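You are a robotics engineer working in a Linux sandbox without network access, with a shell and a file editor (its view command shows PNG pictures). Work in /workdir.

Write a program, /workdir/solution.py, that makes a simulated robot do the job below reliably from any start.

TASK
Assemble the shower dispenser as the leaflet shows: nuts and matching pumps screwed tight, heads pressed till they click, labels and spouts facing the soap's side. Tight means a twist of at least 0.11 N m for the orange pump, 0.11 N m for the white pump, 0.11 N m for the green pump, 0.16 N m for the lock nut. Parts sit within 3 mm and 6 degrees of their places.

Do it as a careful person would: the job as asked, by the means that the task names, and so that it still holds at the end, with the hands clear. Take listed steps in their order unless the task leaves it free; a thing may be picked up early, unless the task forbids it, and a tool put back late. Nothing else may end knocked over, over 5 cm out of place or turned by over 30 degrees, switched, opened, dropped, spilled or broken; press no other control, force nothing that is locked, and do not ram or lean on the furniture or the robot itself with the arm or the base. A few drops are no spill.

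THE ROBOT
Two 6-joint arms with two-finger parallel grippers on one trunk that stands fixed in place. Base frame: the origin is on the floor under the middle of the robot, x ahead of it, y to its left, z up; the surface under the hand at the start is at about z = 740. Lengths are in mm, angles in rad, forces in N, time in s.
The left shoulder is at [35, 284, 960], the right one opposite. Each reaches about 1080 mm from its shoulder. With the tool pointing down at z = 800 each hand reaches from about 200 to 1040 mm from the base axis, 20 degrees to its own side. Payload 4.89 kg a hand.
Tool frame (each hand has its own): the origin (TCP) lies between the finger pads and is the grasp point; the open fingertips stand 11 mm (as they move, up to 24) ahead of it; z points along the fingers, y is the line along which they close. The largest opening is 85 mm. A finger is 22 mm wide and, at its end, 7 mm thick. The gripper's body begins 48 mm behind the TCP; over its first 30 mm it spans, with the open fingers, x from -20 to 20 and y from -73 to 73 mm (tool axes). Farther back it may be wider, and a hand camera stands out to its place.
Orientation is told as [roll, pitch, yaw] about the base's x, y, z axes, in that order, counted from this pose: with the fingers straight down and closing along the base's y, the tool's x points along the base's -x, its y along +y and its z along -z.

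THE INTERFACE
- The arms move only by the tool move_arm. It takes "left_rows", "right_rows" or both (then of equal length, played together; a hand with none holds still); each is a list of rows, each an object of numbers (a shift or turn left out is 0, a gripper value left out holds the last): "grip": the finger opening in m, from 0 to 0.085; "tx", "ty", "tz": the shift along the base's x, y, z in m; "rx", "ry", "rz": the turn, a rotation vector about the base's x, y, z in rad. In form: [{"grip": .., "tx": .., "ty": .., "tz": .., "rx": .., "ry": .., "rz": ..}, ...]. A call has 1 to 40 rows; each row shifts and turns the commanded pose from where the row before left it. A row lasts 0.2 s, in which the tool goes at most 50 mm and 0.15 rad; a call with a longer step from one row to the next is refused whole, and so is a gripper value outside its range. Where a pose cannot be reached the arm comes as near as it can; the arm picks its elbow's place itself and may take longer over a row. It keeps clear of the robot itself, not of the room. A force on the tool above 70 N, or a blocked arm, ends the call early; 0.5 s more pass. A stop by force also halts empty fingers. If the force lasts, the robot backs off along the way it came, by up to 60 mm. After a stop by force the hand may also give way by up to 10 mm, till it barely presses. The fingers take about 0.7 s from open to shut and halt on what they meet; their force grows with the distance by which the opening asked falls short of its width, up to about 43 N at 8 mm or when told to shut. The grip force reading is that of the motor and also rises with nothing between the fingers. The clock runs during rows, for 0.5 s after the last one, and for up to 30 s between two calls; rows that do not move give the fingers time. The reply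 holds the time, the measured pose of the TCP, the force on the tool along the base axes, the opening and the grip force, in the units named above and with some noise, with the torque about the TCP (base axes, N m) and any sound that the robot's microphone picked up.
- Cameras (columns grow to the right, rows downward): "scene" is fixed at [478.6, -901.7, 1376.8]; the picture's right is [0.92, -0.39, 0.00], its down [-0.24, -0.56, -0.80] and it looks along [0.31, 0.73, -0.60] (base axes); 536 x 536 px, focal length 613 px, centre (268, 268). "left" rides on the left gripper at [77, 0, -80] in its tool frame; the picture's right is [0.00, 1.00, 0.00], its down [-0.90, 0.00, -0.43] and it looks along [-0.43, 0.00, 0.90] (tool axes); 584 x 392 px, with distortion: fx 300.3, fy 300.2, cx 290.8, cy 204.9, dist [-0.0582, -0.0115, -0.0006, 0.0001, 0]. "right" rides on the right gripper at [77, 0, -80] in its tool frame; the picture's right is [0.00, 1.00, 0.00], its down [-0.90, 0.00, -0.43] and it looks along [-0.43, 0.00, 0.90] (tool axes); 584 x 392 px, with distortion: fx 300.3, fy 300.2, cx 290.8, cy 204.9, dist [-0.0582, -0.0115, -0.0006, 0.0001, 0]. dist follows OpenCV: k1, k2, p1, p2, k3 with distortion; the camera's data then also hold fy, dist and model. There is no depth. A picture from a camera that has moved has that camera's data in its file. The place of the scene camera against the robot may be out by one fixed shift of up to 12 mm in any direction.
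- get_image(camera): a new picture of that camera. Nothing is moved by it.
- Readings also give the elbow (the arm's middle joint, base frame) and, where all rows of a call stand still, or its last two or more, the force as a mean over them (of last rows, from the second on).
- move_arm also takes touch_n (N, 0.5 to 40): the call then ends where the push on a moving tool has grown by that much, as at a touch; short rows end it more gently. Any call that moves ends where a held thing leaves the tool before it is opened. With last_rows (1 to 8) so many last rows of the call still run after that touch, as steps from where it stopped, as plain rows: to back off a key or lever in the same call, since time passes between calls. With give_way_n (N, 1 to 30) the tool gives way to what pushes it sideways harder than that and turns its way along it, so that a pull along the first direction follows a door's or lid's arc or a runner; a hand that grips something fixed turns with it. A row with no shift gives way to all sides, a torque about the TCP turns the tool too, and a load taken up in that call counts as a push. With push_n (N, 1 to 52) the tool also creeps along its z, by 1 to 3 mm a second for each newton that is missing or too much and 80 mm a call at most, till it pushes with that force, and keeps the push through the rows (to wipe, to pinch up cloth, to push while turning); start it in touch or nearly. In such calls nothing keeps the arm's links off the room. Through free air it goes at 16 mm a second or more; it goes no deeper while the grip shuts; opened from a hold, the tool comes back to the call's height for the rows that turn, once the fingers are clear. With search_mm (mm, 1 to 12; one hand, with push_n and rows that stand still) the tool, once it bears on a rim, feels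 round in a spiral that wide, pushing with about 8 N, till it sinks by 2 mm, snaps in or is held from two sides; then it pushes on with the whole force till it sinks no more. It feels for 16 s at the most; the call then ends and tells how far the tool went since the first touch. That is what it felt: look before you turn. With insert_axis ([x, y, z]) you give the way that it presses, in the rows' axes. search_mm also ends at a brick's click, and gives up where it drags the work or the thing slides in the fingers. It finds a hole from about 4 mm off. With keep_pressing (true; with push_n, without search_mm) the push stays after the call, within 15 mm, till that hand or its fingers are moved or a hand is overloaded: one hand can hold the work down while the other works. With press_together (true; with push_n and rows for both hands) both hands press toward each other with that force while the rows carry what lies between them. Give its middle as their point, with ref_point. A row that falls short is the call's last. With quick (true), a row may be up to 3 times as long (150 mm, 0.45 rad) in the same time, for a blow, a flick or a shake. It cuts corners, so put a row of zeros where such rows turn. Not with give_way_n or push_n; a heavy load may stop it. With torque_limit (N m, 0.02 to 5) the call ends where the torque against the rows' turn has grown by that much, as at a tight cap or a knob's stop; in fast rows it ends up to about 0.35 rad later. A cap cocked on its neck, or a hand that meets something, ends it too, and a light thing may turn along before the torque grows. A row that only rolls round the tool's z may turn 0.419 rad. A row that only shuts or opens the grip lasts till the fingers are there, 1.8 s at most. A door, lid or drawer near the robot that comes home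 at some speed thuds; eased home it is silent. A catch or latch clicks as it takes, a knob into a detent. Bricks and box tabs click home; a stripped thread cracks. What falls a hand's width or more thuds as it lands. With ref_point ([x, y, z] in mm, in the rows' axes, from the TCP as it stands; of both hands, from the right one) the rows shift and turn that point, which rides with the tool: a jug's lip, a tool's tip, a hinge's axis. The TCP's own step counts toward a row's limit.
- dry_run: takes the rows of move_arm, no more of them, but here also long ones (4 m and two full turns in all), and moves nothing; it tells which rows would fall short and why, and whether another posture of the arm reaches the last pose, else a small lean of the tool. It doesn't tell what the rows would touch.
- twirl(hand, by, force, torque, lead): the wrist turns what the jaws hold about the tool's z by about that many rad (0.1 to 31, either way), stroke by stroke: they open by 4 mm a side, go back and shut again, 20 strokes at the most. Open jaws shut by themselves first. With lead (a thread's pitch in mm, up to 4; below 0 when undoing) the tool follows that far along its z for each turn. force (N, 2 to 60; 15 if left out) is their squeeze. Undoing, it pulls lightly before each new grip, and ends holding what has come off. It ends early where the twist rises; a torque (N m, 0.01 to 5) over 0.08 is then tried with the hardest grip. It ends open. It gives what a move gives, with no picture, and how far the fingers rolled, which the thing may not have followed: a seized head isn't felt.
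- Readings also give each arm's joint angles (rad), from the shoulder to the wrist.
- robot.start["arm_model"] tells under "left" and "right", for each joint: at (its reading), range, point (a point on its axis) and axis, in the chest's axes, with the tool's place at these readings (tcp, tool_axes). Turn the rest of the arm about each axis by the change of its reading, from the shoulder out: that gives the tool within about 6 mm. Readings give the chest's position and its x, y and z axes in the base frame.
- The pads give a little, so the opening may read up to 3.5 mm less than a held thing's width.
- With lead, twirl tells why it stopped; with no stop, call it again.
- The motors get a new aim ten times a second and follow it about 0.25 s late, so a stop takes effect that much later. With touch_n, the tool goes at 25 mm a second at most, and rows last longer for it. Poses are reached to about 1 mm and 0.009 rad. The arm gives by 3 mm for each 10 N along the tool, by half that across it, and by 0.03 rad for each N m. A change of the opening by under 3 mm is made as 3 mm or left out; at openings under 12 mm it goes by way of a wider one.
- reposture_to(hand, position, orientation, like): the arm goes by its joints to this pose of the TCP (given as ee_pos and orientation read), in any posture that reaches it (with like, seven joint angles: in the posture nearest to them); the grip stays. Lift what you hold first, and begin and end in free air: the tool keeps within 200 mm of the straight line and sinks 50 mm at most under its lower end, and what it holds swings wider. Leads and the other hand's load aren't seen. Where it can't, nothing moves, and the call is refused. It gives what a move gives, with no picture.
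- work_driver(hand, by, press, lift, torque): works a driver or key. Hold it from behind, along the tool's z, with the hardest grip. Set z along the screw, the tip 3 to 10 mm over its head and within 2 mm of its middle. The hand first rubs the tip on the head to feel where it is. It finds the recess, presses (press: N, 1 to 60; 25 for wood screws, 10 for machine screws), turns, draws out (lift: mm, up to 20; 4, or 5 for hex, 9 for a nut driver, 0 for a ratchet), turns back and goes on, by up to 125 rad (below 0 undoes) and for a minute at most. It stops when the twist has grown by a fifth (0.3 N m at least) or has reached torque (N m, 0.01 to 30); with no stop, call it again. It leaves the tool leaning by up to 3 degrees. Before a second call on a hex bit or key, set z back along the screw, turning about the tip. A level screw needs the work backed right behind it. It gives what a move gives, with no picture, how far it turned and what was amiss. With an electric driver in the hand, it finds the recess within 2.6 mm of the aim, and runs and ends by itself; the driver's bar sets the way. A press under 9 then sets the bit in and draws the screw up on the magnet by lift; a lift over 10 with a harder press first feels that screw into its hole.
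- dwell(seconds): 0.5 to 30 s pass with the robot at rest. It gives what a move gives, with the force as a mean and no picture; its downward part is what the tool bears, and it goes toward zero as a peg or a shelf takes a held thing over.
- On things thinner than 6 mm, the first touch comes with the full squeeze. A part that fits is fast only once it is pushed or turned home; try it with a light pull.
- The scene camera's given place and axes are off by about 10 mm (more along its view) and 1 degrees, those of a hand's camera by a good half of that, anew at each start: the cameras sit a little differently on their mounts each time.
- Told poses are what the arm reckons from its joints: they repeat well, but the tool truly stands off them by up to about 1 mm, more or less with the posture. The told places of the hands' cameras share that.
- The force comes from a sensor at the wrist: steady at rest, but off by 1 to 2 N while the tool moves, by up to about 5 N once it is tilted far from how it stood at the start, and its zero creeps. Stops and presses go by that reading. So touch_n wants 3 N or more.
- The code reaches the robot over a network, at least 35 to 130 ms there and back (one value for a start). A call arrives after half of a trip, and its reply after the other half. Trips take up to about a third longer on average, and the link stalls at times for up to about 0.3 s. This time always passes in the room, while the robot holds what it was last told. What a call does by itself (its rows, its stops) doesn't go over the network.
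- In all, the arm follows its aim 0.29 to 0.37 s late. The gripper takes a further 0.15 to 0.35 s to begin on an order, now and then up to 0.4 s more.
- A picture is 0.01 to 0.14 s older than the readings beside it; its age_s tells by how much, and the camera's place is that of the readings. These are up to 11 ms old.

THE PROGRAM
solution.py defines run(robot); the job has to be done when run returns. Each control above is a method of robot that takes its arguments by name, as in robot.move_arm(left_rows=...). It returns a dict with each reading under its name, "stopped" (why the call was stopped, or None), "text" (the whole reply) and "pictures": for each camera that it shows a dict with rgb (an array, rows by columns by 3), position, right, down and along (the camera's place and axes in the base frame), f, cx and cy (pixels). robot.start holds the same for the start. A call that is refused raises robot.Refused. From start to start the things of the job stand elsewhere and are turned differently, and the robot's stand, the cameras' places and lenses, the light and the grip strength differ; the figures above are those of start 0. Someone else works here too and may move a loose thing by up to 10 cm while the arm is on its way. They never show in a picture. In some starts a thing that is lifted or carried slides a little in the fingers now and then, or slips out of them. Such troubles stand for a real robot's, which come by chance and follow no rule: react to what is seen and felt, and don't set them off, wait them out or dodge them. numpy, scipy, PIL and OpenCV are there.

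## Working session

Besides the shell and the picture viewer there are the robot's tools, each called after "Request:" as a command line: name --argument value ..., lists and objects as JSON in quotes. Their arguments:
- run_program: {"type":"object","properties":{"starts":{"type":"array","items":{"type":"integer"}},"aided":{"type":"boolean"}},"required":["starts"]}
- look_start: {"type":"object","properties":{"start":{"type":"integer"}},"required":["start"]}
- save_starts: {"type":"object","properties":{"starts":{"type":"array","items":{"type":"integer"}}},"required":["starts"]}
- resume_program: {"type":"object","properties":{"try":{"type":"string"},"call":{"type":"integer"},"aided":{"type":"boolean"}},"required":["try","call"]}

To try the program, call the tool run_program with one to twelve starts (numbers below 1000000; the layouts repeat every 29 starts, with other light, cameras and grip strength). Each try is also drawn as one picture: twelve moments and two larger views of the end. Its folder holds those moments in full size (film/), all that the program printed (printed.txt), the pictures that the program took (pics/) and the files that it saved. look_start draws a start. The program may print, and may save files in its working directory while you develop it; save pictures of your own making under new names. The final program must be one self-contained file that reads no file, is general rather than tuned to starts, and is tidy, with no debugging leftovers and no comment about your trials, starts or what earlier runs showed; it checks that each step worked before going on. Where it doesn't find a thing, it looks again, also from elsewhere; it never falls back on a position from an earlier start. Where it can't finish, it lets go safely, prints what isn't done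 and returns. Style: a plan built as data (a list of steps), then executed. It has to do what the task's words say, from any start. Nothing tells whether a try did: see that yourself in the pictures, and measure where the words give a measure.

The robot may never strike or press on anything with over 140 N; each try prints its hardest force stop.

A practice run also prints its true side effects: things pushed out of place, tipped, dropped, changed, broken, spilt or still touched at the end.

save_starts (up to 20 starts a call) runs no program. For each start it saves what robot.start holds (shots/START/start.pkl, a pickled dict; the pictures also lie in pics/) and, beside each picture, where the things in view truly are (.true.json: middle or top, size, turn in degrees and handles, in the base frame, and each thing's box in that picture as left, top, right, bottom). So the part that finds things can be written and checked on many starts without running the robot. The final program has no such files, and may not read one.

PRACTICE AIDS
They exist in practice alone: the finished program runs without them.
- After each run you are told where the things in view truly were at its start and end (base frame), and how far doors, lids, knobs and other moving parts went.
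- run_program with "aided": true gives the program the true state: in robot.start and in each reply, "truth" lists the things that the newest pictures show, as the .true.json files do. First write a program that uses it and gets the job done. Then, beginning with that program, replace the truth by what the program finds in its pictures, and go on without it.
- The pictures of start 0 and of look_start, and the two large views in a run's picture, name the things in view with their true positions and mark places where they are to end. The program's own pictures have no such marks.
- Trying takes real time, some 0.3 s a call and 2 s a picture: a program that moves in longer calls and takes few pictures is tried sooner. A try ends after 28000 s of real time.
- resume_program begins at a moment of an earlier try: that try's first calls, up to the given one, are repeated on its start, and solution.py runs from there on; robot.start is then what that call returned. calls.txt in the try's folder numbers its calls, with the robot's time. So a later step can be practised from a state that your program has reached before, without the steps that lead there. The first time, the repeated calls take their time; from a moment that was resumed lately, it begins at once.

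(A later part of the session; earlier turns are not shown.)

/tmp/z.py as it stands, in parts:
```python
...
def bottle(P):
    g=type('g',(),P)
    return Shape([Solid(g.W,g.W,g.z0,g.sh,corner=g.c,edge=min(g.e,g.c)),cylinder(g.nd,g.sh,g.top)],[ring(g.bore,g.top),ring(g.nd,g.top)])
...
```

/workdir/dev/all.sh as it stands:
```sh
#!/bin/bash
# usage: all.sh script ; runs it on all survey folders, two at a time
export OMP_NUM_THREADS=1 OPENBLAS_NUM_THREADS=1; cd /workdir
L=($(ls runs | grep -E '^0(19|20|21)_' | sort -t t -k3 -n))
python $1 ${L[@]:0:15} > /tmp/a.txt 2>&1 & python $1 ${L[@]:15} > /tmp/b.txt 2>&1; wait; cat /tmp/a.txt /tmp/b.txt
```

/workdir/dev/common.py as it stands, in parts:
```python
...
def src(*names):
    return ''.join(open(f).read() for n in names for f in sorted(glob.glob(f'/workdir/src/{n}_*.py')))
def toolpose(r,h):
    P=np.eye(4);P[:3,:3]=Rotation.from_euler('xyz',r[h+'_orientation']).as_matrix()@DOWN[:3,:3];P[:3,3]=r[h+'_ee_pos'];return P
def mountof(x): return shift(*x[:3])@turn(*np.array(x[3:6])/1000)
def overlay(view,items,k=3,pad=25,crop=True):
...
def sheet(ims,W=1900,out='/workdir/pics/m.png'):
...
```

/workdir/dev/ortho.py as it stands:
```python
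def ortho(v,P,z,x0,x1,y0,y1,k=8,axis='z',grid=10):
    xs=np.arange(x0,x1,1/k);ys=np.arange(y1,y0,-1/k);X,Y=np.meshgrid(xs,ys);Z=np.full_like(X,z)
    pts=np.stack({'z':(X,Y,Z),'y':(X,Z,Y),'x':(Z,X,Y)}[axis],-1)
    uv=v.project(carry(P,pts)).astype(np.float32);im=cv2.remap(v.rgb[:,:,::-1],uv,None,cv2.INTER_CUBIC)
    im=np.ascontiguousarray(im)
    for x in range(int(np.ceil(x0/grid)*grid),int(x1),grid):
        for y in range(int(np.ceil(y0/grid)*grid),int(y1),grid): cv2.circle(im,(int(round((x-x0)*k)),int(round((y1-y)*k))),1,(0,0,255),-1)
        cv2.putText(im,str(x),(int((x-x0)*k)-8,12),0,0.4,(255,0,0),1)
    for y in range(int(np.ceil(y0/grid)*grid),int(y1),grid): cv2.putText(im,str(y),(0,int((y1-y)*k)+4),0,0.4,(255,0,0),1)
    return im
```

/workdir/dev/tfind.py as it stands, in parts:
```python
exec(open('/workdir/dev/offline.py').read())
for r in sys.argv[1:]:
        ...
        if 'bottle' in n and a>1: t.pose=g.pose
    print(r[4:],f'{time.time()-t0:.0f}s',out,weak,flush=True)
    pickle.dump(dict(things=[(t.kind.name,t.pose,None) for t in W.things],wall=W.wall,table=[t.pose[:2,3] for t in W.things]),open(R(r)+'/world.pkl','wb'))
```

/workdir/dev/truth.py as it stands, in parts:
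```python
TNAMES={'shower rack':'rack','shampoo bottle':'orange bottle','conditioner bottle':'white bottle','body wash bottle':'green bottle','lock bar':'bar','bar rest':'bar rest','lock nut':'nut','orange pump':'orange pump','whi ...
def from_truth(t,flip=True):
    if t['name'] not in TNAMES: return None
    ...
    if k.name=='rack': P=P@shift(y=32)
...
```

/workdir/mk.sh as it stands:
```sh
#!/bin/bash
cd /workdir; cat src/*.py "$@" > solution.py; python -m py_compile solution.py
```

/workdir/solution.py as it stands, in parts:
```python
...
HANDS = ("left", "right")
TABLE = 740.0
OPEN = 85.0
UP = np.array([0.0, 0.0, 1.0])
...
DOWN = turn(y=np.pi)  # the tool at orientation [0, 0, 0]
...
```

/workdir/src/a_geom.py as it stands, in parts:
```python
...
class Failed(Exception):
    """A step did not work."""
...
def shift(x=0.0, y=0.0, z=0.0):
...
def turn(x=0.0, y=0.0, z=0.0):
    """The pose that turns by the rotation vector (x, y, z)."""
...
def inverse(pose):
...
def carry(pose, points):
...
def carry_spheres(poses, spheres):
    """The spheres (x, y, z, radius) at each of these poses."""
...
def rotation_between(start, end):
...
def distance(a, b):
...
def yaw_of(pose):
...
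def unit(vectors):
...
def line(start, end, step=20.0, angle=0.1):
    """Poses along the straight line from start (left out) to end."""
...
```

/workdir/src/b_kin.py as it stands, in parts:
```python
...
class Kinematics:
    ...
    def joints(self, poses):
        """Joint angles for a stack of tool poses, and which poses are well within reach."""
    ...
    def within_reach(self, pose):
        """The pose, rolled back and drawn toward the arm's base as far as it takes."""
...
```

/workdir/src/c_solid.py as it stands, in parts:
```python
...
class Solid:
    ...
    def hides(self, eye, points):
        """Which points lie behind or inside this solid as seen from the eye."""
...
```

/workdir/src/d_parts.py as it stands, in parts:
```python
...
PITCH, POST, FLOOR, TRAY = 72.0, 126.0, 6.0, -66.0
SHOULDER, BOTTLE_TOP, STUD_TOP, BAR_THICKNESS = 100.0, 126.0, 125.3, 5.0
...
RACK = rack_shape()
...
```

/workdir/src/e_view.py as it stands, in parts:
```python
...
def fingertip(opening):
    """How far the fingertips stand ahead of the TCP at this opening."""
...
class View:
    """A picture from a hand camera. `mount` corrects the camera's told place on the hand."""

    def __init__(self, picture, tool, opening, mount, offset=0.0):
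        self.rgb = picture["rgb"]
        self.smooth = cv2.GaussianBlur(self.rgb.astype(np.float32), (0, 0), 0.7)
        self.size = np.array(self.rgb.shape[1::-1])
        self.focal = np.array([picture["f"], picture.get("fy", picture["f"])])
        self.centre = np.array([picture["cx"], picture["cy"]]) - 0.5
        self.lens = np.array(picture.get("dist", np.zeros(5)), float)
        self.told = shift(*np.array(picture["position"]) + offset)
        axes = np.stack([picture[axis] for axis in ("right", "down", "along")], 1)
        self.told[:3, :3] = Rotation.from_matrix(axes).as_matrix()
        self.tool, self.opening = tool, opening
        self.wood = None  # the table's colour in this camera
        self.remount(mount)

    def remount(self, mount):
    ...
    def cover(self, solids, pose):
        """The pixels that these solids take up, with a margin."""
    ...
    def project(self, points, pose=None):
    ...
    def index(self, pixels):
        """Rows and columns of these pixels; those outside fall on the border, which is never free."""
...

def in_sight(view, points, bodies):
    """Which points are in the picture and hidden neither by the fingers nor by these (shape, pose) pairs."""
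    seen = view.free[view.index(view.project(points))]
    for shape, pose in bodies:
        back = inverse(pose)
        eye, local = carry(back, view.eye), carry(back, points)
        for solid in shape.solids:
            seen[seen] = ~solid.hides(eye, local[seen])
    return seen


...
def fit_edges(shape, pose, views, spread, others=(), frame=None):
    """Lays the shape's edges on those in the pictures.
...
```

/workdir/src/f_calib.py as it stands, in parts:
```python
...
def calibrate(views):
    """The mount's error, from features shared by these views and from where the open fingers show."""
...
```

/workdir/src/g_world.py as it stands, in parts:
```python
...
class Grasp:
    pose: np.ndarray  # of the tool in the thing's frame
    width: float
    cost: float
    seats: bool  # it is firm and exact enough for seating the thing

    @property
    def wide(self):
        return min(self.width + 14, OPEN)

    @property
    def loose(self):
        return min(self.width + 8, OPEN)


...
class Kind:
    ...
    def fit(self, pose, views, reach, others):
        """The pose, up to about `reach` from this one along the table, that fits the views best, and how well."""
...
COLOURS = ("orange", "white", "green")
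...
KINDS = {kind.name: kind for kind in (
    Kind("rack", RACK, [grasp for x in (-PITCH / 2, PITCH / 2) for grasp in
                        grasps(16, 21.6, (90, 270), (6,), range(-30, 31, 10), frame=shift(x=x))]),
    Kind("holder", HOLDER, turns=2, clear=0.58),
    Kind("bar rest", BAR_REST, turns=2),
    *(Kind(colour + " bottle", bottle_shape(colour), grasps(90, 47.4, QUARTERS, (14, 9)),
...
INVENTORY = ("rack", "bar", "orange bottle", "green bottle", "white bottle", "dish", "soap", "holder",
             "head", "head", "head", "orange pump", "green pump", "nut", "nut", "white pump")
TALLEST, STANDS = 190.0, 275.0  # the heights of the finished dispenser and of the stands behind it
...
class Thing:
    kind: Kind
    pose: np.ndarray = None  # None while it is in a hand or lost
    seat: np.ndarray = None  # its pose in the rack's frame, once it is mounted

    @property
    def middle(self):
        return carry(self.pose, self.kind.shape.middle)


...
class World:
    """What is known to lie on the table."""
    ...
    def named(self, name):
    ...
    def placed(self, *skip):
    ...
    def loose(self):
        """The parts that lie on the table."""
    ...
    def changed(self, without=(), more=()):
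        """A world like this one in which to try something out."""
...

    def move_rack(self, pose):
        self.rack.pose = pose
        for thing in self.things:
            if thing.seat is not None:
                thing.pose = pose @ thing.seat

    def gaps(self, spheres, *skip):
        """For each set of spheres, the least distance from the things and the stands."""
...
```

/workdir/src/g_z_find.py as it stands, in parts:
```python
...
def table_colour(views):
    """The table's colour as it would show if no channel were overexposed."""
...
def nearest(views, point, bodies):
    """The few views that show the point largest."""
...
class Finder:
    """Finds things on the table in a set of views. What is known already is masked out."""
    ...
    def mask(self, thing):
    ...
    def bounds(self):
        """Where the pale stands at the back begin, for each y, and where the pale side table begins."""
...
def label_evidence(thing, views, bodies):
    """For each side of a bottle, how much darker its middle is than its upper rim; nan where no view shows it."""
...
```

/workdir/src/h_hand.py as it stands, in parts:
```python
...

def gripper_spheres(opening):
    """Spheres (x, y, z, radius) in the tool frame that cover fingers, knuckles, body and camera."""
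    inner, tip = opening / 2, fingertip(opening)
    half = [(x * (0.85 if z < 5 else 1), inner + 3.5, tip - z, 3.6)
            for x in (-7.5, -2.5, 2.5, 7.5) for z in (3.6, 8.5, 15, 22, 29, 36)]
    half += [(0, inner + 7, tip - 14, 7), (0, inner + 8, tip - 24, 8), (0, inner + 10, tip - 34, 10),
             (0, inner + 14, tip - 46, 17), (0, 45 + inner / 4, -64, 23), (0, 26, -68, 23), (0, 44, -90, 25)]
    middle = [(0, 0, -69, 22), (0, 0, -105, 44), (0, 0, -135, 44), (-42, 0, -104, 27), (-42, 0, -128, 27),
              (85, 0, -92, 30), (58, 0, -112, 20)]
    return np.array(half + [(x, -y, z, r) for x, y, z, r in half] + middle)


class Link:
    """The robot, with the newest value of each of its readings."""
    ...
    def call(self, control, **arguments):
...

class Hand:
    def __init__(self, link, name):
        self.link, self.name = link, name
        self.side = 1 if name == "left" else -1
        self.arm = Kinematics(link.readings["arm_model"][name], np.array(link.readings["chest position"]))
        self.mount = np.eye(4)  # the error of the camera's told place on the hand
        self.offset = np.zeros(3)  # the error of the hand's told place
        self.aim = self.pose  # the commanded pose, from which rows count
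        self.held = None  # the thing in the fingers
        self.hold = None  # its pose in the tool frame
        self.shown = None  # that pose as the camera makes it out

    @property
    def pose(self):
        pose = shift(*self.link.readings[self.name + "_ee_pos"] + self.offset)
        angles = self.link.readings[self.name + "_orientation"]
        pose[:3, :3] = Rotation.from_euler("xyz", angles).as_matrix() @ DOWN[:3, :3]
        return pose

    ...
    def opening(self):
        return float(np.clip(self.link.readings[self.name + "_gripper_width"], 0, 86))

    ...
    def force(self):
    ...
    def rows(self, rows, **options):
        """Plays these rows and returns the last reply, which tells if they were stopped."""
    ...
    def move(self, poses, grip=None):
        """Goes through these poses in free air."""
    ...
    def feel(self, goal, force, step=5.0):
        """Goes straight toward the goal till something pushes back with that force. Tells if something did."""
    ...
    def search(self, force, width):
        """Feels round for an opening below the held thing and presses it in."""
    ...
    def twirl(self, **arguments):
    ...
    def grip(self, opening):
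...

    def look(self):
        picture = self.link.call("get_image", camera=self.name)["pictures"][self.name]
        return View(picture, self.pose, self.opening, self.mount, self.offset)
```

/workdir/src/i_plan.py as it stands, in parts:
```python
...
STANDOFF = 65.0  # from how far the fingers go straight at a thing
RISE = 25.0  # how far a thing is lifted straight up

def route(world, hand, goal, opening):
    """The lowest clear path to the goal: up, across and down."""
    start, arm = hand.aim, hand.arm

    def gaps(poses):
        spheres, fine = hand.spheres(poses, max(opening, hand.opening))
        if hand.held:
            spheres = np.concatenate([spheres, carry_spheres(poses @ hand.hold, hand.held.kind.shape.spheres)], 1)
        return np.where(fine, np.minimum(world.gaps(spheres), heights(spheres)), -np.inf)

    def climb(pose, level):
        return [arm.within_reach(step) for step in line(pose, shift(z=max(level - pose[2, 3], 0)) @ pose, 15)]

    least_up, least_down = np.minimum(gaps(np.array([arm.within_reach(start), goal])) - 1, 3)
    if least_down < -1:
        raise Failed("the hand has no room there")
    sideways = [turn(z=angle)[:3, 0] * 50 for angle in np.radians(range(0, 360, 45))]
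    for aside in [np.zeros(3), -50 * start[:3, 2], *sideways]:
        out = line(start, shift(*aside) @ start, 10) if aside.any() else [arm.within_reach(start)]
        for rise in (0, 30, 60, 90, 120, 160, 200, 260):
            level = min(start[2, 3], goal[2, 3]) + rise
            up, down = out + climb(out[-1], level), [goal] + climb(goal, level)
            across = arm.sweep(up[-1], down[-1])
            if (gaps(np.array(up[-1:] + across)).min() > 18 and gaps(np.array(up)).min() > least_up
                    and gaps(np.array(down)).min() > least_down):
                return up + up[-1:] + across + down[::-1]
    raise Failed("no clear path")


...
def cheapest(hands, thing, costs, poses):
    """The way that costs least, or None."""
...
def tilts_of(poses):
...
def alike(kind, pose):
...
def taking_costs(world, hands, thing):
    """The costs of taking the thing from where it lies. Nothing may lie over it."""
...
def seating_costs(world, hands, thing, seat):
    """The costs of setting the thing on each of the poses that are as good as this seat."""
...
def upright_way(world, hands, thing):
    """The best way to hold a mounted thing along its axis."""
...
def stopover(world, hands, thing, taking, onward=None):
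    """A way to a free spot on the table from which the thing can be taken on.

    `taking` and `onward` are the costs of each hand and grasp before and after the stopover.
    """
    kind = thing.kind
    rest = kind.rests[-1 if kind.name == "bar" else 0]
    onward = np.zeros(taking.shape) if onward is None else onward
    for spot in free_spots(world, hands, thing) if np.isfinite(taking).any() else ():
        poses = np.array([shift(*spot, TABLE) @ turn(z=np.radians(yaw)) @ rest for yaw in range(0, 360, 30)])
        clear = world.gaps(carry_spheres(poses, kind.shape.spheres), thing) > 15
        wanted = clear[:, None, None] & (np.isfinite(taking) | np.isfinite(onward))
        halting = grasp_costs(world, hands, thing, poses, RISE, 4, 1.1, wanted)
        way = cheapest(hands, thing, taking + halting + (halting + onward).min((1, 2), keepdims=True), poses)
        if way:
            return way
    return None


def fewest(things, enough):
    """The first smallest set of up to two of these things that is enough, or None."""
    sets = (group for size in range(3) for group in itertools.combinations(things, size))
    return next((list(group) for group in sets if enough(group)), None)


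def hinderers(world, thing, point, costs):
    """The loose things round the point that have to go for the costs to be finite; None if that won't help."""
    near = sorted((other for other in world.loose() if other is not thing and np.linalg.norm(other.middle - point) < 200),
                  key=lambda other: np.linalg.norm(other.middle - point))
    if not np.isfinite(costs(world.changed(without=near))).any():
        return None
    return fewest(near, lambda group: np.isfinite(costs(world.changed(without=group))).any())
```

```bash
cd /workdir; python - <<'EOF'
import re
def sub(f,a,b):
    s=open(f).read(); assert s.count(a)==1,(f,a,s.count(a)); open(f,'w').write(s.replace(a,b))
sub('src/e_view.py','''def in_sight(view, points, bodies):
    """Which points are in the picture and hidden neither by the fingers nor by these (shape, pose) pairs."""
    seen = view.free[view.index(view.project(points))]
    for shape, pose in bodies:
        back = inverse(pose)
        eye, local = carry(back, view.eye), carry(back, points)
        for solid in shape.solids:
            seen[seen] = ~solid.hides(eye, local[seen])
    return seen
''','''def unhidden(eye, points, bodies):
    """Which points none of these (shape, pose) pairs hides from the eye."""
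    seen = np.ones(len(points), bool)
    for shape, pose in bodies:
        back = inverse(pose)
        local_eye, local = carry(back, eye), carry(back, points)
        for solid in shape.solids:
            seen[seen] = ~solid.hides(local_eye, local[seen])
    return seen


def in_sight(view, points, bodies):
    """Which points are in the picture and hidden neither by the fingers nor by these bodies."""
    seen = view.free[view.index(view.project(points))]
    seen[seen] = unhidden(view.eye, points[seen], bodies)
    return seen
''')
sub('src/e_view.py','''    def __init__(self, picture, tool, opening, mount, offset=0.0):''','''    def __init__(self, picture, tool, opening, mount):''')
sub('src/e_view.py','''shift(*np.array(picture["position"]) + offset)''','''shift(*picture["position"])''')
sub('src/g_world.py','''    def move_rack(self, pose):
        self.rack.pose = pose
        for thing in self.things:
            if thing.seat is not None:
                thing.pose = pose @ thing.seat
''','''    def place(self, thing, pose):
        """Notes where the thing is, or that it is lost. What is mounted goes with the rack."""
        thing.pose = pose
        for part in self.things if thing is self.rack else ():
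            if part.seat is not None:
                part.pose = None if pose is None else pose @ part.seat

    def mount(self, thing, seat):
        thing.pose, thing.seat = self.rack.pose @ seat, seat

    def at(self, name, seat):
        """The thing of this name that is mounted at this seat or stands over it, or None."""
        return next((thing for thing in self.named(name)
                     if thing.seat is not None and abs(thing.seat - seat)[:2, 3].max() < 10), None)
''')
sub('src/g_world.py','''    @property
    def middle(self):
        return carry(self.pose, self.kind.shape.middle)
''','''    @property
    def middle(self):
        return carry(self.pose, self.kind.shape.middle)

    @property
    def top(self):
        return np.r_[self.middle[:2], carry(self.pose, self.kind.shape.points)[:, 2].max()]
''')
sub('src/g_z_find.py','''                    thing.pose = pose
                    self.mask(thing)
''','''                    self.world.place(thing, pose)
                    self.mask(thing)
''')
sub('src/h_hand.py','''        self.offset = np.zeros(3)  # the error of the hand's told place
''','')
sub('src/h_hand.py','''        self.held = None  # the thing in the fingers
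        self.hold = None  # its pose in the tool frame
        self.shown = None  # that pose as the camera makes it out
''','''        self.load = None
''')
sub('src/h_hand.py','''shift(*self.link.readings[self.name + "_ee_pos"] + self.offset)''','''shift(*self.link.readings[self.name + "_ee_pos"])''')
sub('src/h_hand.py','''self.mount, self.offset)''','''self.mount)''')
sub('src/h_hand.py','''class Hand:
''','''class Load:
    """A thing in the fingers."""

    def __init__(self, thing, grasp, hold, view):
        self.thing, self.grasp = thing, grasp
        self.origin = thing.pose  # where it was taken from
        self.hold = self.first_hold = hold  # its pose in the tool frame
        self.first_seen = self.seen(view, hold)

    def seen(self, view, guess):
        """The pose in the tool frame at which the thing shows."""
        frame = view.tool @ shift(z=fingertip(view.opening) - 6)
        spread = (2.5, 0.3, 2.5, 0.005, 0.07, 0.005)
        pose, share = fit_edges(self.thing.kind.shape, view.tool @ guess, [view], spread, (), frame)
        note("  seen", self.thing.kind.name, (inverse(view.tool) @ pose - guess)[:3, 3].round(2), rotation_between(guess, inverse(view.tool) @ pose).round(3), round(share, 2))
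        return inverse(view.tool) @ pose

    def follow(self, view):
        """Notes a slide in the fingers, by comparing the thing with how it showed at first."""
        slide = self.seen(view, self.hold @ inverse(self.first_hold) @ self.first_seen) @ inverse(self.first_seen)
        points = carry(self.first_hold, self.thing.kind.shape.points)
        slid = np.linalg.norm(carry(slide, points) - points, axis=1).mean() > 1.2
        self.hold = slide @ self.first_hold if slid else self.first_hold


class Hand:
''')
sub('src/h_hand.py','''    def look(self):
        picture = self.link.call("get_image", camera=self.name)["pictures"][self.name]
        return View(picture, self.pose, self.opening, self.mount)''','''    def push(self, force):
        """Pushes along the tool with this force. Tells if something snapped in."""
        reply = self.rows([{"tz": 0.0}] * 4, push_n=force)
        note("push", force, self.pose[:3, 3], self.force, reply.get("heard"))
        self.aim = self.pose
        return "snap" in str(reply.get("heard"))

    def look(self):
        """A new view. A thing in the fingers is measured in it and then masked out."""
        picture = self.link.call("get_image", camera=self.name)["pictures"][self.name]
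        view = View(picture, self.pose, self.opening, self.mount)
        if self.load:
            self.load.follow(view)
            view.free &= ~view.cover(self.load.thing.kind.shape.solids, view.tool @ self.load.hold)
        return view''')
sub('src/i_plan.py','''def route(world, hand, goal, opening):
    """The lowest clear path to the goal: up, across and down."""
    start, arm = hand.aim, hand.arm
''','''def route(world, hand, goal, opening=0.0, room=-1.0):
    """The lowest clear path to the goal: up, across and down. None if there is none, or too little room there."""
    start, arm, load = hand.aim, hand.arm, hand.load
''')
sub('src/i_plan.py','''        if hand.held:
            spheres = np.concatenate([spheres, carry_spheres(poses @ hand.hold, hand.held.kind.shape.spheres)], 1)
''','''        if load:
            spheres = np.concatenate([spheres, carry_spheres(poses @ load.hold, load.thing.kind.shape.spheres)], 1)
''')
sub('src/i_plan.py','''    least_up, least_down = np.minimum(gaps(np.array([arm.within_reach(start), goal])) - 1, 3)
    if least_down < -1:
        raise Failed("the hand has no room there")
''','''    ends = gaps(np.array([arm.within_reach(start), goal]))
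    if ends[1] < room:
        return None
    least_up, least_down = np.minimum(ends - 1, 3)
''')
sub('src/i_plan.py','''    raise Failed("no clear path")
''','''    return None


def tool_pose(x, y, z, yaw=0.0, pitch=0.0):
    return shift(x, y, z) @ turn(z=yaw) @ turn(y=pitch) @ DOWN


def vantages(world, point, outward):
    """Poses of the tool from which its camera sees the point on a face that looks this way, the best first."""
    found = []
    for away, yaw, pitch in itertools.product((210, 290), np.radians(range(0, 360, 30)), (-0.3, 0, 0.3, 0.6)):
        camera = tool_pose(*point, yaw, pitch) @ shift(*-away * unit([-0.35, 0, 0.94]))
        facing = unit(camera[:3, 3] - point) @ outward
        if facing > 0.3 and unhidden(camera[:3, 3], np.array([point]), world.bodies())[0]:
            found.append((away / 500 + abs(facing - 0.65), camera @ shift(*-CAMERA)))
    return [pose for _, pose in sorted(found, key=lambda pair: pair[0])]
''')
sub('src/h_hand.py','''def gripper_spheres(opening):''','''CAMERA = np.array([77.0, 0.0, -80.0])  # in the tool frame


def gripper_spheres(opening):''')
EOF
cat > src/k_job.py <<'EOF'


# ---------------------------------------------------------------- moving and looking

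def note(*words):
    pass


# Poses from which a hand looks over its half of the table: x, y outward from that half's middle, z, yaw, pitch.
TOUR = ((700, 200, 1040, 0, 0), (820, 180, 1040, 0, -0.15), (720, 0, 1040, 0.8, 0), (620, 0, 1000, 0, -0.35),
        (740, 0, 1060, 0, 0.3), (700, -200, 1040, 0, 0), (800, -200, 1040, -0.3, -0.15), (720, 0, 1040, -0.8, 0),
        (780, 0, 1010, -1.7, 0), (880, -200, 1040, -2.45, 0), (900, -20, 1040, -2.45, 0), (900, 170, 1040, -2.45, 0))
HALVES = {"left": 150.0, "right": -360.0}
LABELLED = 0.65  # the evidence above which a side bears the label


class Lookout:
    """Moves the hands about and keeps track of where things are."""

    def __init__(self, robot):
        link = Link(robot)
        self.hands = [Hand(link, name) for name in HANDS]
        self.world = World([Thing(KINDS[name]) for name in INVENTORY])
        self.tours = 0

    def park(self, hand):
        goal = tool_pose(430, hand.side * 560, 1120)
        if distance(hand.pose, goal) > 20:
            path = route(self.world, hand, goal)
            if not path:
                raise Failed("the hand has no way back")
            hand.move(path)

    def visit(self, hand, goals, opening=None, room=8.0):
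        """Goes to the first of these poses to which there is a clear path. Tells if there was one."""
        for goal in goals:
            path = route(self.world, hand, goal, opening or 0.0, room)
            if path:
                self.park(self.hands[hand is self.hands[0]])
                hand.move(path, opening)
                return True
        return False

    def travel(self, hand, goal, opening=None):
        if not self.visit(hand, [goal], opening, room=-1.0):
            raise Failed("there is no clear path")

    def look_down(self, hand, point, near, opening=None):
        """A view from straight above the point, the hand turned as in the pose `near`; none if it can't get there."""
        if hand.load and tilts_of(near) > 0.3:
            return []
        over = tool_pose(*point, yaw_of(near @ DOWN)) @ shift(x=-CAMERA[0])
        return [hand.look()] if self.visit(hand, [shift(z=up) @ over for up in (80, 120, 160)], opening) else []

    def look_at(self, hands, point, outward):
        """A view of a point on a face that looks this way; none if none of these hands gets there."""
        poses = vantages(self.world, point, outward)
        return next(([hand.look()] for hand in hands if self.visit(hand, poses)), [])

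    def tour(self):
        """Views of the whole table, each time from other places. The first tour calibrates the cameras."""
        views, swing = [], np.sin(2.0 * self.tours)
        for hand in self.hands[::-1]:
            own = []
            for x, y, z, yaw, pitch in TOUR:
                pose = tool_pose(x, HALVES[hand.name] + hand.side * y + 60 * swing, z, hand.side * yaw + 0.3 * swing, pitch)
                if self.visit(hand, [hand.arm.within_reach(shift(z=up) @ pose) for up in (0, 50)], OPEN):
                    own.append(hand.look())
            if not self.tours:
                hand.mount = calibrate(own)
                for view in own:
                    view.remount(hand.mount)
            wood = table_colour(own)
            for view in own:
                view.wood = wood
            views += own
        self.tours += 1
        return views

    def survey(self):
        """Looks over the table, and finds what is lost or no longer where it was."""
        world, views = self.world, self.tour()
        for thing in [thing for thing in world.placed() if thing.seat is None and thing.kind.name in INVENTORY]:
            others = world.bodies(thing)
            pose, share = thing.kind.fit(thing.pose, nearest(views, thing.middle, others), 2.0, others)
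            note("verify", thing.kind.name, (pose - thing.pose)[:3, 3].round(1), round(share, 2))
            world.place(thing, pose if share > thing.kind.clear - 0.1 else None)
        lost = [thing for thing in world.things if thing.pose is None and thing.seat is None]
        self.find(lost, views)
        if any(thing.pose is None for thing in lost):
            views += self.tour()
            self.find(lost, views)
        for thing in lost:
            note("found", thing.kind.name, thing.pose is not None and (thing.pose[:3, 3].round(1), round(np.degrees(yaw_of(thing.pose)))))
            if thing.kind.labelled and thing.pose is not None:
                self.find_label(thing, views)

    def find(self, lost, views):
        world = self.world
        finder = Finder(views, world)
        finder.find([thing for thing in lost if thing.kind.name in ("rack", "bar")])
        if world.rack.pose is None:
            return
        if not world.table:
            world.wall, world.side = finder.bounds()
            world.things += [Thing(KINDS["bar rest"], shift(*bar.pose[:2, 3], TABLE) @ turn(z=yaw_of(bar.pose)))
                             for bar in world.named("bar") if bar.pose is not None]
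        finder.find(lost)
        finder.find(lost, fallen=True)
        world.table = world.table or [thing.pose[:2, 3] for thing in world.placed()]

    def find_label(self, bottle, views):
        """Turns the bottle's frame so that its label is toward -y."""
        bodies = self.world.bodies(bottle)
        evidence = label_evidence(bottle, views, bodies)
        for side in np.flatnonzero(np.isnan(evidence)):
            if np.isnan(evidence).sum() > 1 and not (evidence > LABELLED).any():
                face = bottle.pose @ turn(z=side * np.pi / 2)
                views = views + self.look_at(self.hands[::-1], carry(face, (0, -25, 50)), -face[:3, 1])
                evidence = label_evidence(bottle, views, bodies)
        note("label", bottle.kind.name, evidence.round(2))
        bottle.pose = bottle.pose @ turn(z=np.nan_to_num(evidence, nan=LABELLED).argmax() * np.pi / 2)

    def measure(self, thing, views, reach=4.0):
        """Fits the thing to these close views; it must show in the last of them."""
        kind, others = thing.kind, self.world.bodies(thing)
        pose, _ = kind.fit(thing.pose, views, reach, others)
        _, share = kind.fit(pose, views[-1:], 0.5, others)
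        note("measure", kind.name, len(views), (pose - thing.pose)[:3, 3].round(2), rotation_between(thing.pose, pose).round(3), round(_, 2), round(share, 2))
        if share < kind.clear - 0.25:
            raise Failed(f"the {kind.name} is not where it was")
        self.world.place(thing, pose)


# ---------------------------------------------------------------- taking things and setting them down

class Handler(Lookout):
    """Takes things from the table and puts them back."""

    def close_in(self, thing, hand, grasp, turned=None):
        """Brings the open fingers round the thing. Returns the tool's pose there."""
        def goal():
            return thing.pose @ (shift() if turned is None else turned) @ grasp.pose

        views = self.look_down(hand, thing.top, goal(), grasp.wide)
        self.travel(hand, goal() @ shift(z=-STANDOFF), grasp.wide)
        self.measure(thing if thing.seat is None else self.world.rack, views + [hand.look()])
        hand.move(line(hand.aim, goal() @ shift(z=-STANDOFF / 2)))
        if hand.feel(goal(), 8) and distance(hand.pose, goal()) > 2.5:
            raise Failed(f"the fingers met something on their way round the {thing.kind.name}")
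        hand.grip(grasp.width - 10)
        note("gripped", thing.kind.name, hand.opening, hand.force, (inverse(goal()) @ hand.pose)[:3, 3].round(2))
        if abs(hand.opening - grasp.width + 1) > 4:
            raise Failed(f"the fingers missed the {thing.kind.name}")
        return goal()

    def take(self, thing, way):
        hand, grasp = way.hand, way.grasp
        note("take", thing.kind.name, hand.name, "tilts", tilts_of(thing.pose @ grasp.pose).round(2), tilts_of(way.goal @ grasp.pose).round(2), "width", grasp.width, "to", way.goal[:3, 3].round())
        off = inverse(self.close_in(thing, hand, grasp)) @ hand.pose
        hold = inverse(grasp.pose @ shift(x=off[0, 3], z=off[2, 3]) @ turn(y=off[0, 2]))
        hand.load = Load(thing, grasp, hold, hand.look())
        thing.pose = None

    def withdraw(self, hand, opening):
        """Opens the fingers and draws them straight back."""
        hand.load = None
        hand.grip(opening)
        hand.move([hand.arm.within_reach(pose) for pose in line(hand.aim, hand.aim @ shift(z=-STANDOFF), 15)])

    def set_down(self, hand, pose):
        load = hand.load
        self.travel(hand, hand.arm.within_reach(shift(z=RISE) @ pose @ inverse(load.hold)))
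        hand.look()
        hand.move(line(hand.aim, shift(z=RISE - 5) @ pose @ inverse(load.hold)))
        hand.feel(shift(z=-3) @ pose @ inverse(load.hold), 4, 3)
        load.thing.pose = pose
        self.withdraw(hand, load.grasp.loose)

    def clear(self, things, depth=0):
        """Sets these things aside."""
        if things is None or depth > 2:
            raise Failed("there is no room for the hand")
        for thing in things:
            self.set_aside(thing, self.free(thing, depth + 1))

    def free(self, thing, depth=0):
        """The costs of taking the thing, once what hinders that has been set aside."""
        def costs(world):
            return taking_costs(world, self.hands, thing)

        self.clear(hinderers(self.world, thing, thing.middle, costs), depth)
        return costs(self.world)

    def set_aside(self, thing, taking, onward=None):
        way = stopover(self.world.changed(more=self.to_come()), self.hands, thing, taking, onward)
        if way is None:
            raise Failed(f"there is no place to set the {thing.kind.name} down")
        self.take(thing, way)
        self.set_down(way.hand, way.goal)

    def to_come(self):
        """The parts that are not mounted yet, as they will stand."""
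        world = self.world
        return [Thing(KINDS[step.part], world.rack.pose @ step.seat, step.seat)
                for step in PLAN if not world.at(step.part, step.seat)]

    def fetch(self, name, seat):
        """Takes a part of this name so that it can be seated, by way of a stopover if need be."""
        world, hands = self.world, self.hands
        for _ in range(4):
            parts = [thing for thing in world.loose() if thing.kind.name == name]
            if not parts or world.rack.pose is None:
                raise Failed(f"no {name} or no rack is in sight")
            goal = world.rack.pose @ seat

            def seating(world):
                return seating_costs(world, hands, parts[0], goal)

            self.clear(hinderers(world, parts[0], goal[:3, 3], seating))
            onward = seating(world.changed(without=parts))
            takings = {thing: taking_costs(world, hands, thing) for thing in parts}
            thing = min(parts, key=lambda part: ((takings[part] + onward).min(), takings[part].min()))
            taking = self.free(thing)
            way = cheapest(hands, thing, taking + seating_costs(world, hands, thing, goal), alike(thing.kind, goal))
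            if way:
                self.take(thing, way)
                return way
            self.set_aside(thing, taking, onward.min(0))
        raise Failed(f"the {name} can't be taken to its seat")

    def recover(self):
        """Empties the hands, gets them clear, and looks at everything anew."""
        for hand in self.hands:
            load = hand.load
            if load and hand.opening > load.grasp.width - 5:
                self.set_down(hand, load.origin)
            elif load or hand.pose[2, 3] < TABLE + TALLEST:
                self.withdraw(hand, hand.opening + 8)
        self.survey()


# ---------------------------------------------------------------- the plan

@dataclass(eq=False)
class Step:
    action: str  # a method of Job
    part: str
    seat: np.ndarray  # the part's pose in the rack's frame when the step is done
    lead: float = 0.0  # of its thread
    torque: float = 0.0

    def __str__(self):
        return f"{self.action} the {self.part} at x = {self.seat[0, 3]:.0f} mm of the rack"


POCKETS = tuple(zip(COLOURS, (-PITCH, 0.0, PITCH)))
PLAN = (*(Step("lay", colour + " bottle", shift(x, 0, FLOOR)) for colour, x in POCKETS),
        Step("lay", "bar", shift(0, 0, FLOOR + SHOULDER)),
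        *(Step("screw", "nut", shift(x, 0, 111), lead=1.0, torque=0.22) for x in (-POST, POST)),
        *(Step("screw", colour + " pump", shift(x, 0, 127.5), lead=3.6, torque=0.16) for colour, x in POCKETS),
        *(Step("press", "head", shift(x, 0, 145.3)) for _, x in POCKETS),
        Step("lay", "dish", shift(0, TRAY, FLOOR)),
        Step("lay", "soap", shift(0, TRAY, FLOOR + 3)))
ATTEMPTS = 5


class Job(Handler):
    """Carries out the plan's steps."""

    def make_room(self):
        """Draws the rack within reach, and sets aside what the growing dispenser would hem in."""
        world = self.world
        if world.rack.pose is None:
            raise Failed("the rack is not in sight")
        self.draw_rack()
        for thing in world.loose():
            last = max(number for number, step in enumerate(PLAN) if step.part == thing.kind.name)
            bare = world.changed(without=world.loose(), more=[thing])
            built = bare.changed(more=self.to_come()[:last])
            if not np.isfinite(taking_costs(built, self.hands, thing)).any():
                self.set_aside(thing, self.free(thing))

    def draw_rack(self):
        world, rack = self.world, self.world.rack
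        seats = [shift(z=KINDS[step.part].perch + 40) @ step.seat @ DOWN for step in PLAN if step.action != "lay"]
        for pull in range(0, 46, 5):
            goal = shift(x=-pull) @ rack.pose
            if np.any([hand.arm.joints(goal @ seats)[0][:, 2] > 0.3 for hand in self.hands], 0).all():
                break
        note("pull", pull)
        if pull:
            swept = carry_spheres(line(rack.pose, goal, 5), RACK.spheres)
            self.clear([thing for thing in world.loose() if World([thing]).gaps(swept).min() < 8])
            way = cheapest(self.hands, rack, self.free(rack), [goal])
            start = self.close_in(rack, way.hand, way.grasp)
            way.hand.move(line(start, shift(x=-pull) @ start, 4))
            world.place(rack, shift(x=-pull) @ rack.pose)
            self.withdraw(way.hand, way.grasp.loose)
            self.measure(rack, [way.hand.look()])

    def insert(self, step):
        """Sets the step's part on its seat, or on its thread or stem. Returns the way; the fingers still hold it."""
        world, kind = self.world, KINDS[step.part]
        way = self.fetch(step.part, step.seat)
        hand, load, seat = way.hand, way.hand.load, inverse(world.rack.pose) @ way.goal
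        above = shift(z=kind.perch + kind.entry)
        views = self.look_down(hand, way.goal[:3, 3] + UP * 10, way.goal @ inverse(load.hold))
        self.travel(hand, hand.arm.within_reach(above @ way.goal @ inverse(load.hold)))
        views.append(hand.look())
        self.measure(world.rack, views, 2.0)
        home = world.rack.pose @ seat
        if kind.mate:
            home, share = fit_edges(kind.mate, home, views, (1, 1, 0, 0, 0, 0))
            note("mate", (home - world.rack.pose @ seat)[:3, 3].round(2), round(share, 2))
        goal = home @ inverse(load.hold)
        hand.move(line(hand.aim, above @ goal, 10))
        for _ in range(4):
            hand.feel(shift(z=goal[2, 3] - 3 - hand.aim[2, 3]) @ hand.aim, 4, 3)
            height = hand.pose[2, 3] - goal[2, 3]
            note("lowered", (hand.pose - goal)[:3, 3].round(2))
            if height < kind.perch + kind.drop + 3.5:
                world.mount(load.thing, shift(z=kind.perch) @ inverse(world.rack.pose) @ home)
                hand.load = None
                return way
            hand.search(8, 3)
        raise Failed(f"the {step.part} does not go in")

    def inspect(self, step, hand):
        """Looks at the step's part from the hand's place and from the front. Returns how far over its seat it is."""
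        world = self.world
        thing, rack = world.at(step.part, step.seat), world.rack
        views = [hand.look()] + self.look_at([hand], thing.top + UP * 3, -rack.pose[:3, 1])
        self.measure(rack, views, 2.0)
        spread = (1.5, 1.5, 3, 0.01, 0.01, 0.05 * (thing.kind.turns < 3))
        pose, share = fit_edges(thing.kind.shape, thing.pose, views, spread, world.bodies(thing))
        off = inverse(rack.pose @ step.seat) @ pose
        note("inspect", step, len(views), off[:3, 3].round(2), rotation_between(shift(), off).round(3), round(share, 2))
        if thing.kind.labelled:
            note("label", label_evidence(thing, views, world.bodies(thing)))
        return off[2, 3]

    def lay(self, step):
        if not self.world.at(step.part, step.seat):
            way = self.insert(step)
            self.withdraw(way.hand, way.grasp.loose)
            self.inspect(step, way.hand)

    def screw(self, step):
        world, way = self.world, None
        if not world.at(step.part, step.seat):
            way = self.insert(step)
            if tilts_of(way.hand.pose) > 0.03:
                self.withdraw(way.hand, way.grasp.loose)
                way = None
        thing = world.at(step.part, step.seat)
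        if way is None:
            way = upright_way(world, self.hands, thing)
            if way is None:
                raise Failed(f"the {step.part} can't be gripped from above")
            self.close_in(thing, way.hand, way.grasp, inverse(thing.pose) @ way.goal)
            way.hand.feel(shift(z=-5) @ way.hand.aim, 4, 2)
        hand = way.hand
        home = (world.rack.pose @ step.seat @ way.grasp.pose)[2, 3]
        tight = False
        for _ in range(6):
            left = (hand.pose[2, 3] - home) / step.lead * 2 * np.pi
            reply = hand.twirl(by=float(np.clip(left + 2, 6, 31)), force=15, torque=step.torque, lead=step.lead * bool(left > -2))
            note("twirled", round(hand.pose[2, 3] - home, 2))
            tight = "torque" in (reply["stopped"] or "")
            if reply["stopped"]:
                break
        self.withdraw(hand, way.grasp.wide)
        world.mount(thing, shift(z=step.seat[2, 3] - thing.seat[2, 3]) @ thing.seat)
        self.inspect(step, hand)

    def press(self, step):
        way = self.insert(step)
        hand, thing = way.hand, self.world.at(step.part, step.seat)
        snapped = any(hand.push(force) for force in (15, 25, 35, 45, 52))
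        self.withdraw(hand, way.grasp.loose)
        self.world.mount(thing, shift(z=step.seat[2, 3] - thing.seat[2, 3]) @ thing.seat)
        self.inspect(step, hand)

    def attempt(self, action, *arguments):
        """Does this, and after a mishap looks round and does it again."""
        for number in range(ATTEMPTS):
            try:
                if number:
                    self.recover()
                return action(*arguments)
            except Failed as failure:
                print(f"Mishap: {failure}.")
        raise Failed("too many mishaps")


def run(robot):
    job, steps = Job(robot), list(PLAN)
    try:
        job.survey()
        job.attempt(job.make_room)
        while steps:
            job.attempt(getattr(job, steps[0].action), steps[0])
            steps.pop(0)
    except Failed as failure:
        print(f"Giving up: {failure}. Not done:", "; ".join(map(str, steps)))
    for hand in job.hands:
        job.park(hand)
EOF
./mk.sh && echo ok
```

```text
ok
```

```bash
cd /workdir; cat > dev/offline.py <<'EOF'
exec(open('/workdir/dev/common.py').read());exec(src(*'abcdefghijklm'))
exec(open('/workdir/dev/ortho.py').read());exec(open('/workdir/dev/truth.py').read())
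np.set_printoptions(suppress=True,linewidth=170,precision=2)
class Rb:
    def __init__(s,n=0): s.start=pickle.load(open(f'/workdir/shots/{n}/start.pkl','rb'))
def survey_data(run):
    d=pickle.load(open(run+'/data.pkl','rb'));V=[]
    cache=run+'/mounts.pkl';M=pickle.load(open(cache,'rb')) if os.path.exists(cache) else {}
    for h in HANDS:
        ss=[s for s in d['store'] if s['hand']==h]
        vs=[View({**s['pic'],'rgb':cv2.imdecode(s['pic']['rgb'],1)},s['tool'],s['opening'],np.eye(4)) for s in ss]
        if h not in M: M[h]=calibrate(vs)
        for v in vs: v.remount(M[h]);v.hand=h
        w=table_colour(vs)
        for v in vs: v.wood=w
        V+=vs
    pickle.dump(M,open(cache,'wb'))
    T=d['things'];return V,list(T.values() if isinstance(T,dict) else T)
def saved_world(run):
    st=pickle.load(open(run+'/world.pkl','rb'))
    W=World([Thing(KINDS[k],p,s) for k,p,s in st['things']],st['table'],st['wall'])
    b=W.named('bar')[0];W.things.append(Thing(KINDS['bar rest'],shift(*b.pose[:2,3],TABLE)@turn(z=yaw_of(b.pose))))
    return W
def R(x): return glob.glob(f'/workdir/runs/{x}*')[0]
def lv(run,n):
    d=pickle.load(open(f'{run}/v{int(n):04d}.pkl','rb'));v=View({**d['pic'],'rgb':cv2.imdecode(d['pic']['rgb'],1)},d['tool'],d['opening'],d['mount']);v.d=d
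    v.items=[(KINDS[k].shape,p) for k,p in d['things']];v.names=[k for k,p in d['things']]
    return v
EOF
sed -i 's/k\.rest)/k.rests[0])/' dev/truth.py
cat > dev/show.py <<'EOF'
exec(open('/workdir/dev/offline.py').read())
run=R(sys.argv[1]);ims=[];k=float(os.environ.get('K',1.6))
for n in sys.argv[2:]:
    raw=n.endswith('r');v=lv(run,n.rstrip('r'))
    im=cv2.resize(v.rgb[::-1,::-1,::-1],None,fx=k,fy=k,interpolation=cv2.INTER_CUBIC) if raw or not v.items else overlay(v,v.items,k,crop=False)
    im=np.ascontiguousarray(im);cv2.putText(im,n,(5,20),0,0.7,(0,0,255),2);ims.append(im)
sheet(ims)
EOF
cat > dev/dry.py <<'EOF'
exec(open('/workdir/dev/offline.py').read())
LOG=[]
def note(*w):
    if os.environ.get('V'): print(*w)
    if w[0]=='take': LOG.append(f"{w[1].replace('orange','o').replace('white','w').replace('green','g').replace(' bottle','B').replace(' pump','P')}:{w[2][0]}")
    if w[0]=='pull' and w[1]: LOG.append(f'PULL{w[1]}')
def setpose(h,P):
    h.link.readings[h.name+'_ee_pos']=P[:3,3].copy();h.link.readings[h.name+'_orientation']=Rotation.from_matrix(P[:3,:3]@DOWN[:3,:3].T).as_euler('xyz')
def rows(self,rows,**o):
    for r in rows:
        assert np.linalg.norm([r.get(k,0) for k in('tx','ty','tz')])<0.05 and np.linalg.norm([r.get(k,0) for k in('rx','ry','rz')])<0.15,r
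        if 'grip' in r: self.link.readings[self.name+'_gripper_width']=r['grip']*1000+(10 if len(rows)==1 and sys._getframe(2).f_code.co_name=='close_in' else 0)
    if not self.arm.joints(self.aim)[1][0]: LOG.append('UNREACH')
    setpose(self,self.aim);return {'stopped':None,'heard':'snap'}
Hand.rows=rows
Hand.look=lambda s:None
Load.seen=lambda s,v,g:g
Lookout.measure=lambda *a:None
fit_edges=lambda s,p,*a:(p,1.0)
label_evidence=lambda *a:np.zeros(4)
def twirl(self,**a):
    P=[self.aim@turn(z=t) for t in np.arange(0,6.28,0.2)];th=[t for t in job.world.placed() if t.seat is not None and np.linalg.norm(t.pose[:2,3]-self.aim[:2,3])<5 and t.pose[2,3]>850]
    g=job.world.gaps(self.spheres(P,self.opening+8)[0],*th).min()
    if g<10: LOG.append(f'TWIRL{g:.0f}')
    return {'stopped':'torque'}
Hand.twirl=twirl
_la=Lookout.look_at
def la(s,*a):
    r=_la(s,*a)
    if not r: LOG.append('NOVIEW')
    return r
Lookout.look_at=la
for r in sys.argv[1:]:
    t0=time.time();run_=R(r);n=int(run_.split('start')[-1])%29;job=Job(Rb(n));job.world=saved_world(run_);LOG.clear()
    try:
        job.make_room();LOG.append('|')
        for step in PLAN: getattr(job,step.action)(step)
        for h in job.hands: job.park(h)
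    except Failed as f:
        LOG.append(f'FAILED {f}')
        if os.environ.get('V'): raise
    print(n,f'{time.time()-t0:.0f}s',' '.join(LOG),flush=True)
EOF
export OMP_NUM_THREADS=1 OPENBLAS_NUM_THREADS=1; V=1 python dev/dry.py 019_start87 2>&1 | grep -v "^feel\|^gripped\|^mate\|^lowered\|^inspect\|^label" | tail -40
```

```text
pull 0
take head right tilts 0.26 0.26 width 23.8 to [727.   3. 740.]
take orange bottle right tilts 0.0 0.0 width 47.4 to [802. -31. 746.]
take white bottle right tilts 0.0 0.0 width 47.4 to [ 811. -102.  746.]
take green bottle right tilts 0.0 0.0 width 47.4 to [ 821. -173.  746.]
take bar right tilts 0.0 0.0 width 39.6 to [ 811. -102.  846.]
take nut right tilts 0.0 0.0 width 23.5 to [795.  23. 851.]
twirled -3.0
take nut right tilts 0.0 0.0 width 23.5 to [ 828. -227.  851.]
twirled -3.0
take orange pump right tilts 0.26 1.31 width 28.4 to [802. -31. 868.]
twirled 9.5
take white pump right tilts 0.02 0.0 width 28.4 to [627. -17. 754.]
take white pump right tilts 0.79 0.79 width 28.4 to [ 811. -102.  868.]
twirled 9.5
take green pump right tilts 0.55 1.05 width 28.4 to [ 821. -173.  868.]
twirled 9.5
take head left tilts 0.0 0.0 width 23.8 to [802. -31. 885.]
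push 15 [801.79 -30.51 913.44] [0. 0. 0.] snap
take head left tilts 0.26 0.26 width 23.8 to [627. -17. 740.]
take head right tilts 0.0 0.0 width 23.8 to [ 811. -102.  885.]
push 15 [ 811.33 -101.87  913.44] [0. 0. 0.] snap
take head right tilts 0.26 0.26 width 23.8 to [627. -17. 740.]
take head right tilts 0.0 0.0 width 23.8 to [ 821. -173.  885.]
push 15 [ 820.87 -173.24  913.44] [0. 0. 0.] snap
take dish left tilts 0.28 0.28 width 74.2 to [ 746. -111.  746.]
take soap right tilts 0.28 0.28 width 60.8 to [ 746. -111.  749.]
0 15s head:r | oB:r wB:r gB:r bar:r NOVIEW nut:r TWIRL0 nut:r TWIRL0 oP:r TWIRL7 wP:r wP:r TWIRL7 gP:r TWIRL7 head:l head:l head:r head:r head:r dish:l soap:r
```

```bash
cd /workdir; sed -i 's/th=\[t for t in job.world.placed() if t.seat is not None and .*$/th=[t for t in job.world.placed() if t.seat is not None or t is job.world.rack]/' dev/dry.py; time dev/all.sh dev/dry.py
```

```text
0 16s head:r | oB:r wB:r gB:r bar:r NOVIEW nut:r nut:r oP:r wP:r wP:r gP:r head:l head:l head:r head:r head:r dish:l soap:r
1 14s | oB:r wB:r gB:r bar:r NOVIEW nut:l nut:r oP:r wP:r gP:r head:l head:r head:l head:r dish:l soap:r soap:l
2 16s gP:r | oB:r wB:r gB:r bar:r NOVIEW nut:l nut:r oP:r wP:r gP:r head:l head:l head:r head:l head:r dish:l soap:l soap:l
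3 16s | oB:r wB:r gB:r bar:l NOVIEW nut:l nut:r oP:l wP:r wP:r gP:r gP:r head:l head:l head:l dish:l soap:l
4 16s | oB:r wB:r gB:r bar:r NOVIEW nut:r wP:r nut:r oP:r wP:l gP:r gP:l head:l head:r head:l head:r dish:l soap:l
5 14s | oB:r wB:r gB:l bar:r NOVIEW nut:r nut:l nut:r oP:r wP:r gP:r head:l head:l head:l head:r dish:l soap:l
6 17s | oB:l wB:r gB:r bar:r NOVIEW nut:l nut:r oP:r oP:r wP:r wP:r gP:r head:l head:l head:l dish:l soap:l soap:l
7 2s PULL45 head:l nut:r soap:r FAILED there is no room for the hand
8 14s | oB:r wB:r gB:r bar:r NOVIEW nut:r nut:r oP:r wP:r wP:r gP:r head:l head:r head:l head:r dish:r soap:l
9 14s | oB:r wB:r gB:r bar:r NOVIEW nut:l nut:r oP:r wP:r wP:r gP:r head:l head:l head:l head:r dish:l soap:l
10 0s FAILED there is no room for the hand
11 17s | oB:r wB:r gB:r bar:r NOVIEW nut:r nut:r oP:r wP:r wP:l gP:r gP:l head:l head:l head:r head:r head:r dish:l soap:l
12 0s FAILED there is no room for the hand
13 21s | oB:r wB:r gB:r bar:r NOVIEW nut:l nut:r oP:r oP:l wP:r wP:l gP:r gP:l head:l head:l head:r head:l head:r dish:r dish:r soap:l
14 16s | oB:r wB:r gB:r bar:r NOVIEW nut:r nut:r oP:r wP:r wP:r gP:r head:r head:l head:r head:l head:r dish:l soap:l
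15 0s FAILED there is no room for the hand
16 0s FAILED there is no room for the hand
17 12s | oB:r wB:r gB:r NOVIEW bar:l NOVIEW nut:r nut:l oP:l wP:r gP:r head:l head:l head:l FAILED there is no room for the hand
18 14s | oB:r wB:r gB:r bar:r NOVIEW nut:r nut:r wP:r oP:r wP:l gP:l head:l head:r head:r dish:l soap:r
19 13s | oB:r wB:r gB:r bar:r NOVIEW nut:r nut:r oP:r wP:r gP:r head:r head:r head:l head:r dish:l soap:l
20 15s | oB:r wB:r gB:r bar:r NOVIEW nut:r nut:r oP:r oP:l wP:r gP:r head:l head:l head:r head:r head:r dish:l soap:l
21 19s | oB:r wB:r gB:r bar:r NOVIEW nut:l nut:r oP:r oP:r wP:r wP:r gP:l head:l head:l head:r head:r dish:l soap:l
22 0s FAILED there is no room for the hand
23 20s nut:r | oB:r wB:r gB:r bar:r NOVIEW nut:r nut:r oP:r oP:l wP:r wP:l gP:r gP:l head:l head:l head:r head:l head:r dish:l soap:r
24 0s FAILED there is no room for the hand
25 1s soap:r FAILED there is no room for the hand
26 15s | oB:l wB:r gB:r bar:r NOVIEW nut:l nut:r oP:r wP:l gP:r gP:r head:l head:l head:l head:r dish:l soap:l soap:r
27 0s FAILED there is no room for the hand
28 15s | oB:r wB:r gB:r bar:r NOVIEW nut:r nut:r oP:r wP:r gP:r head:l head:r head:l head:r dish:l soap:r soap:r
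real	3m14.251s
user	4m57.784s
sys	0m3.105s
```

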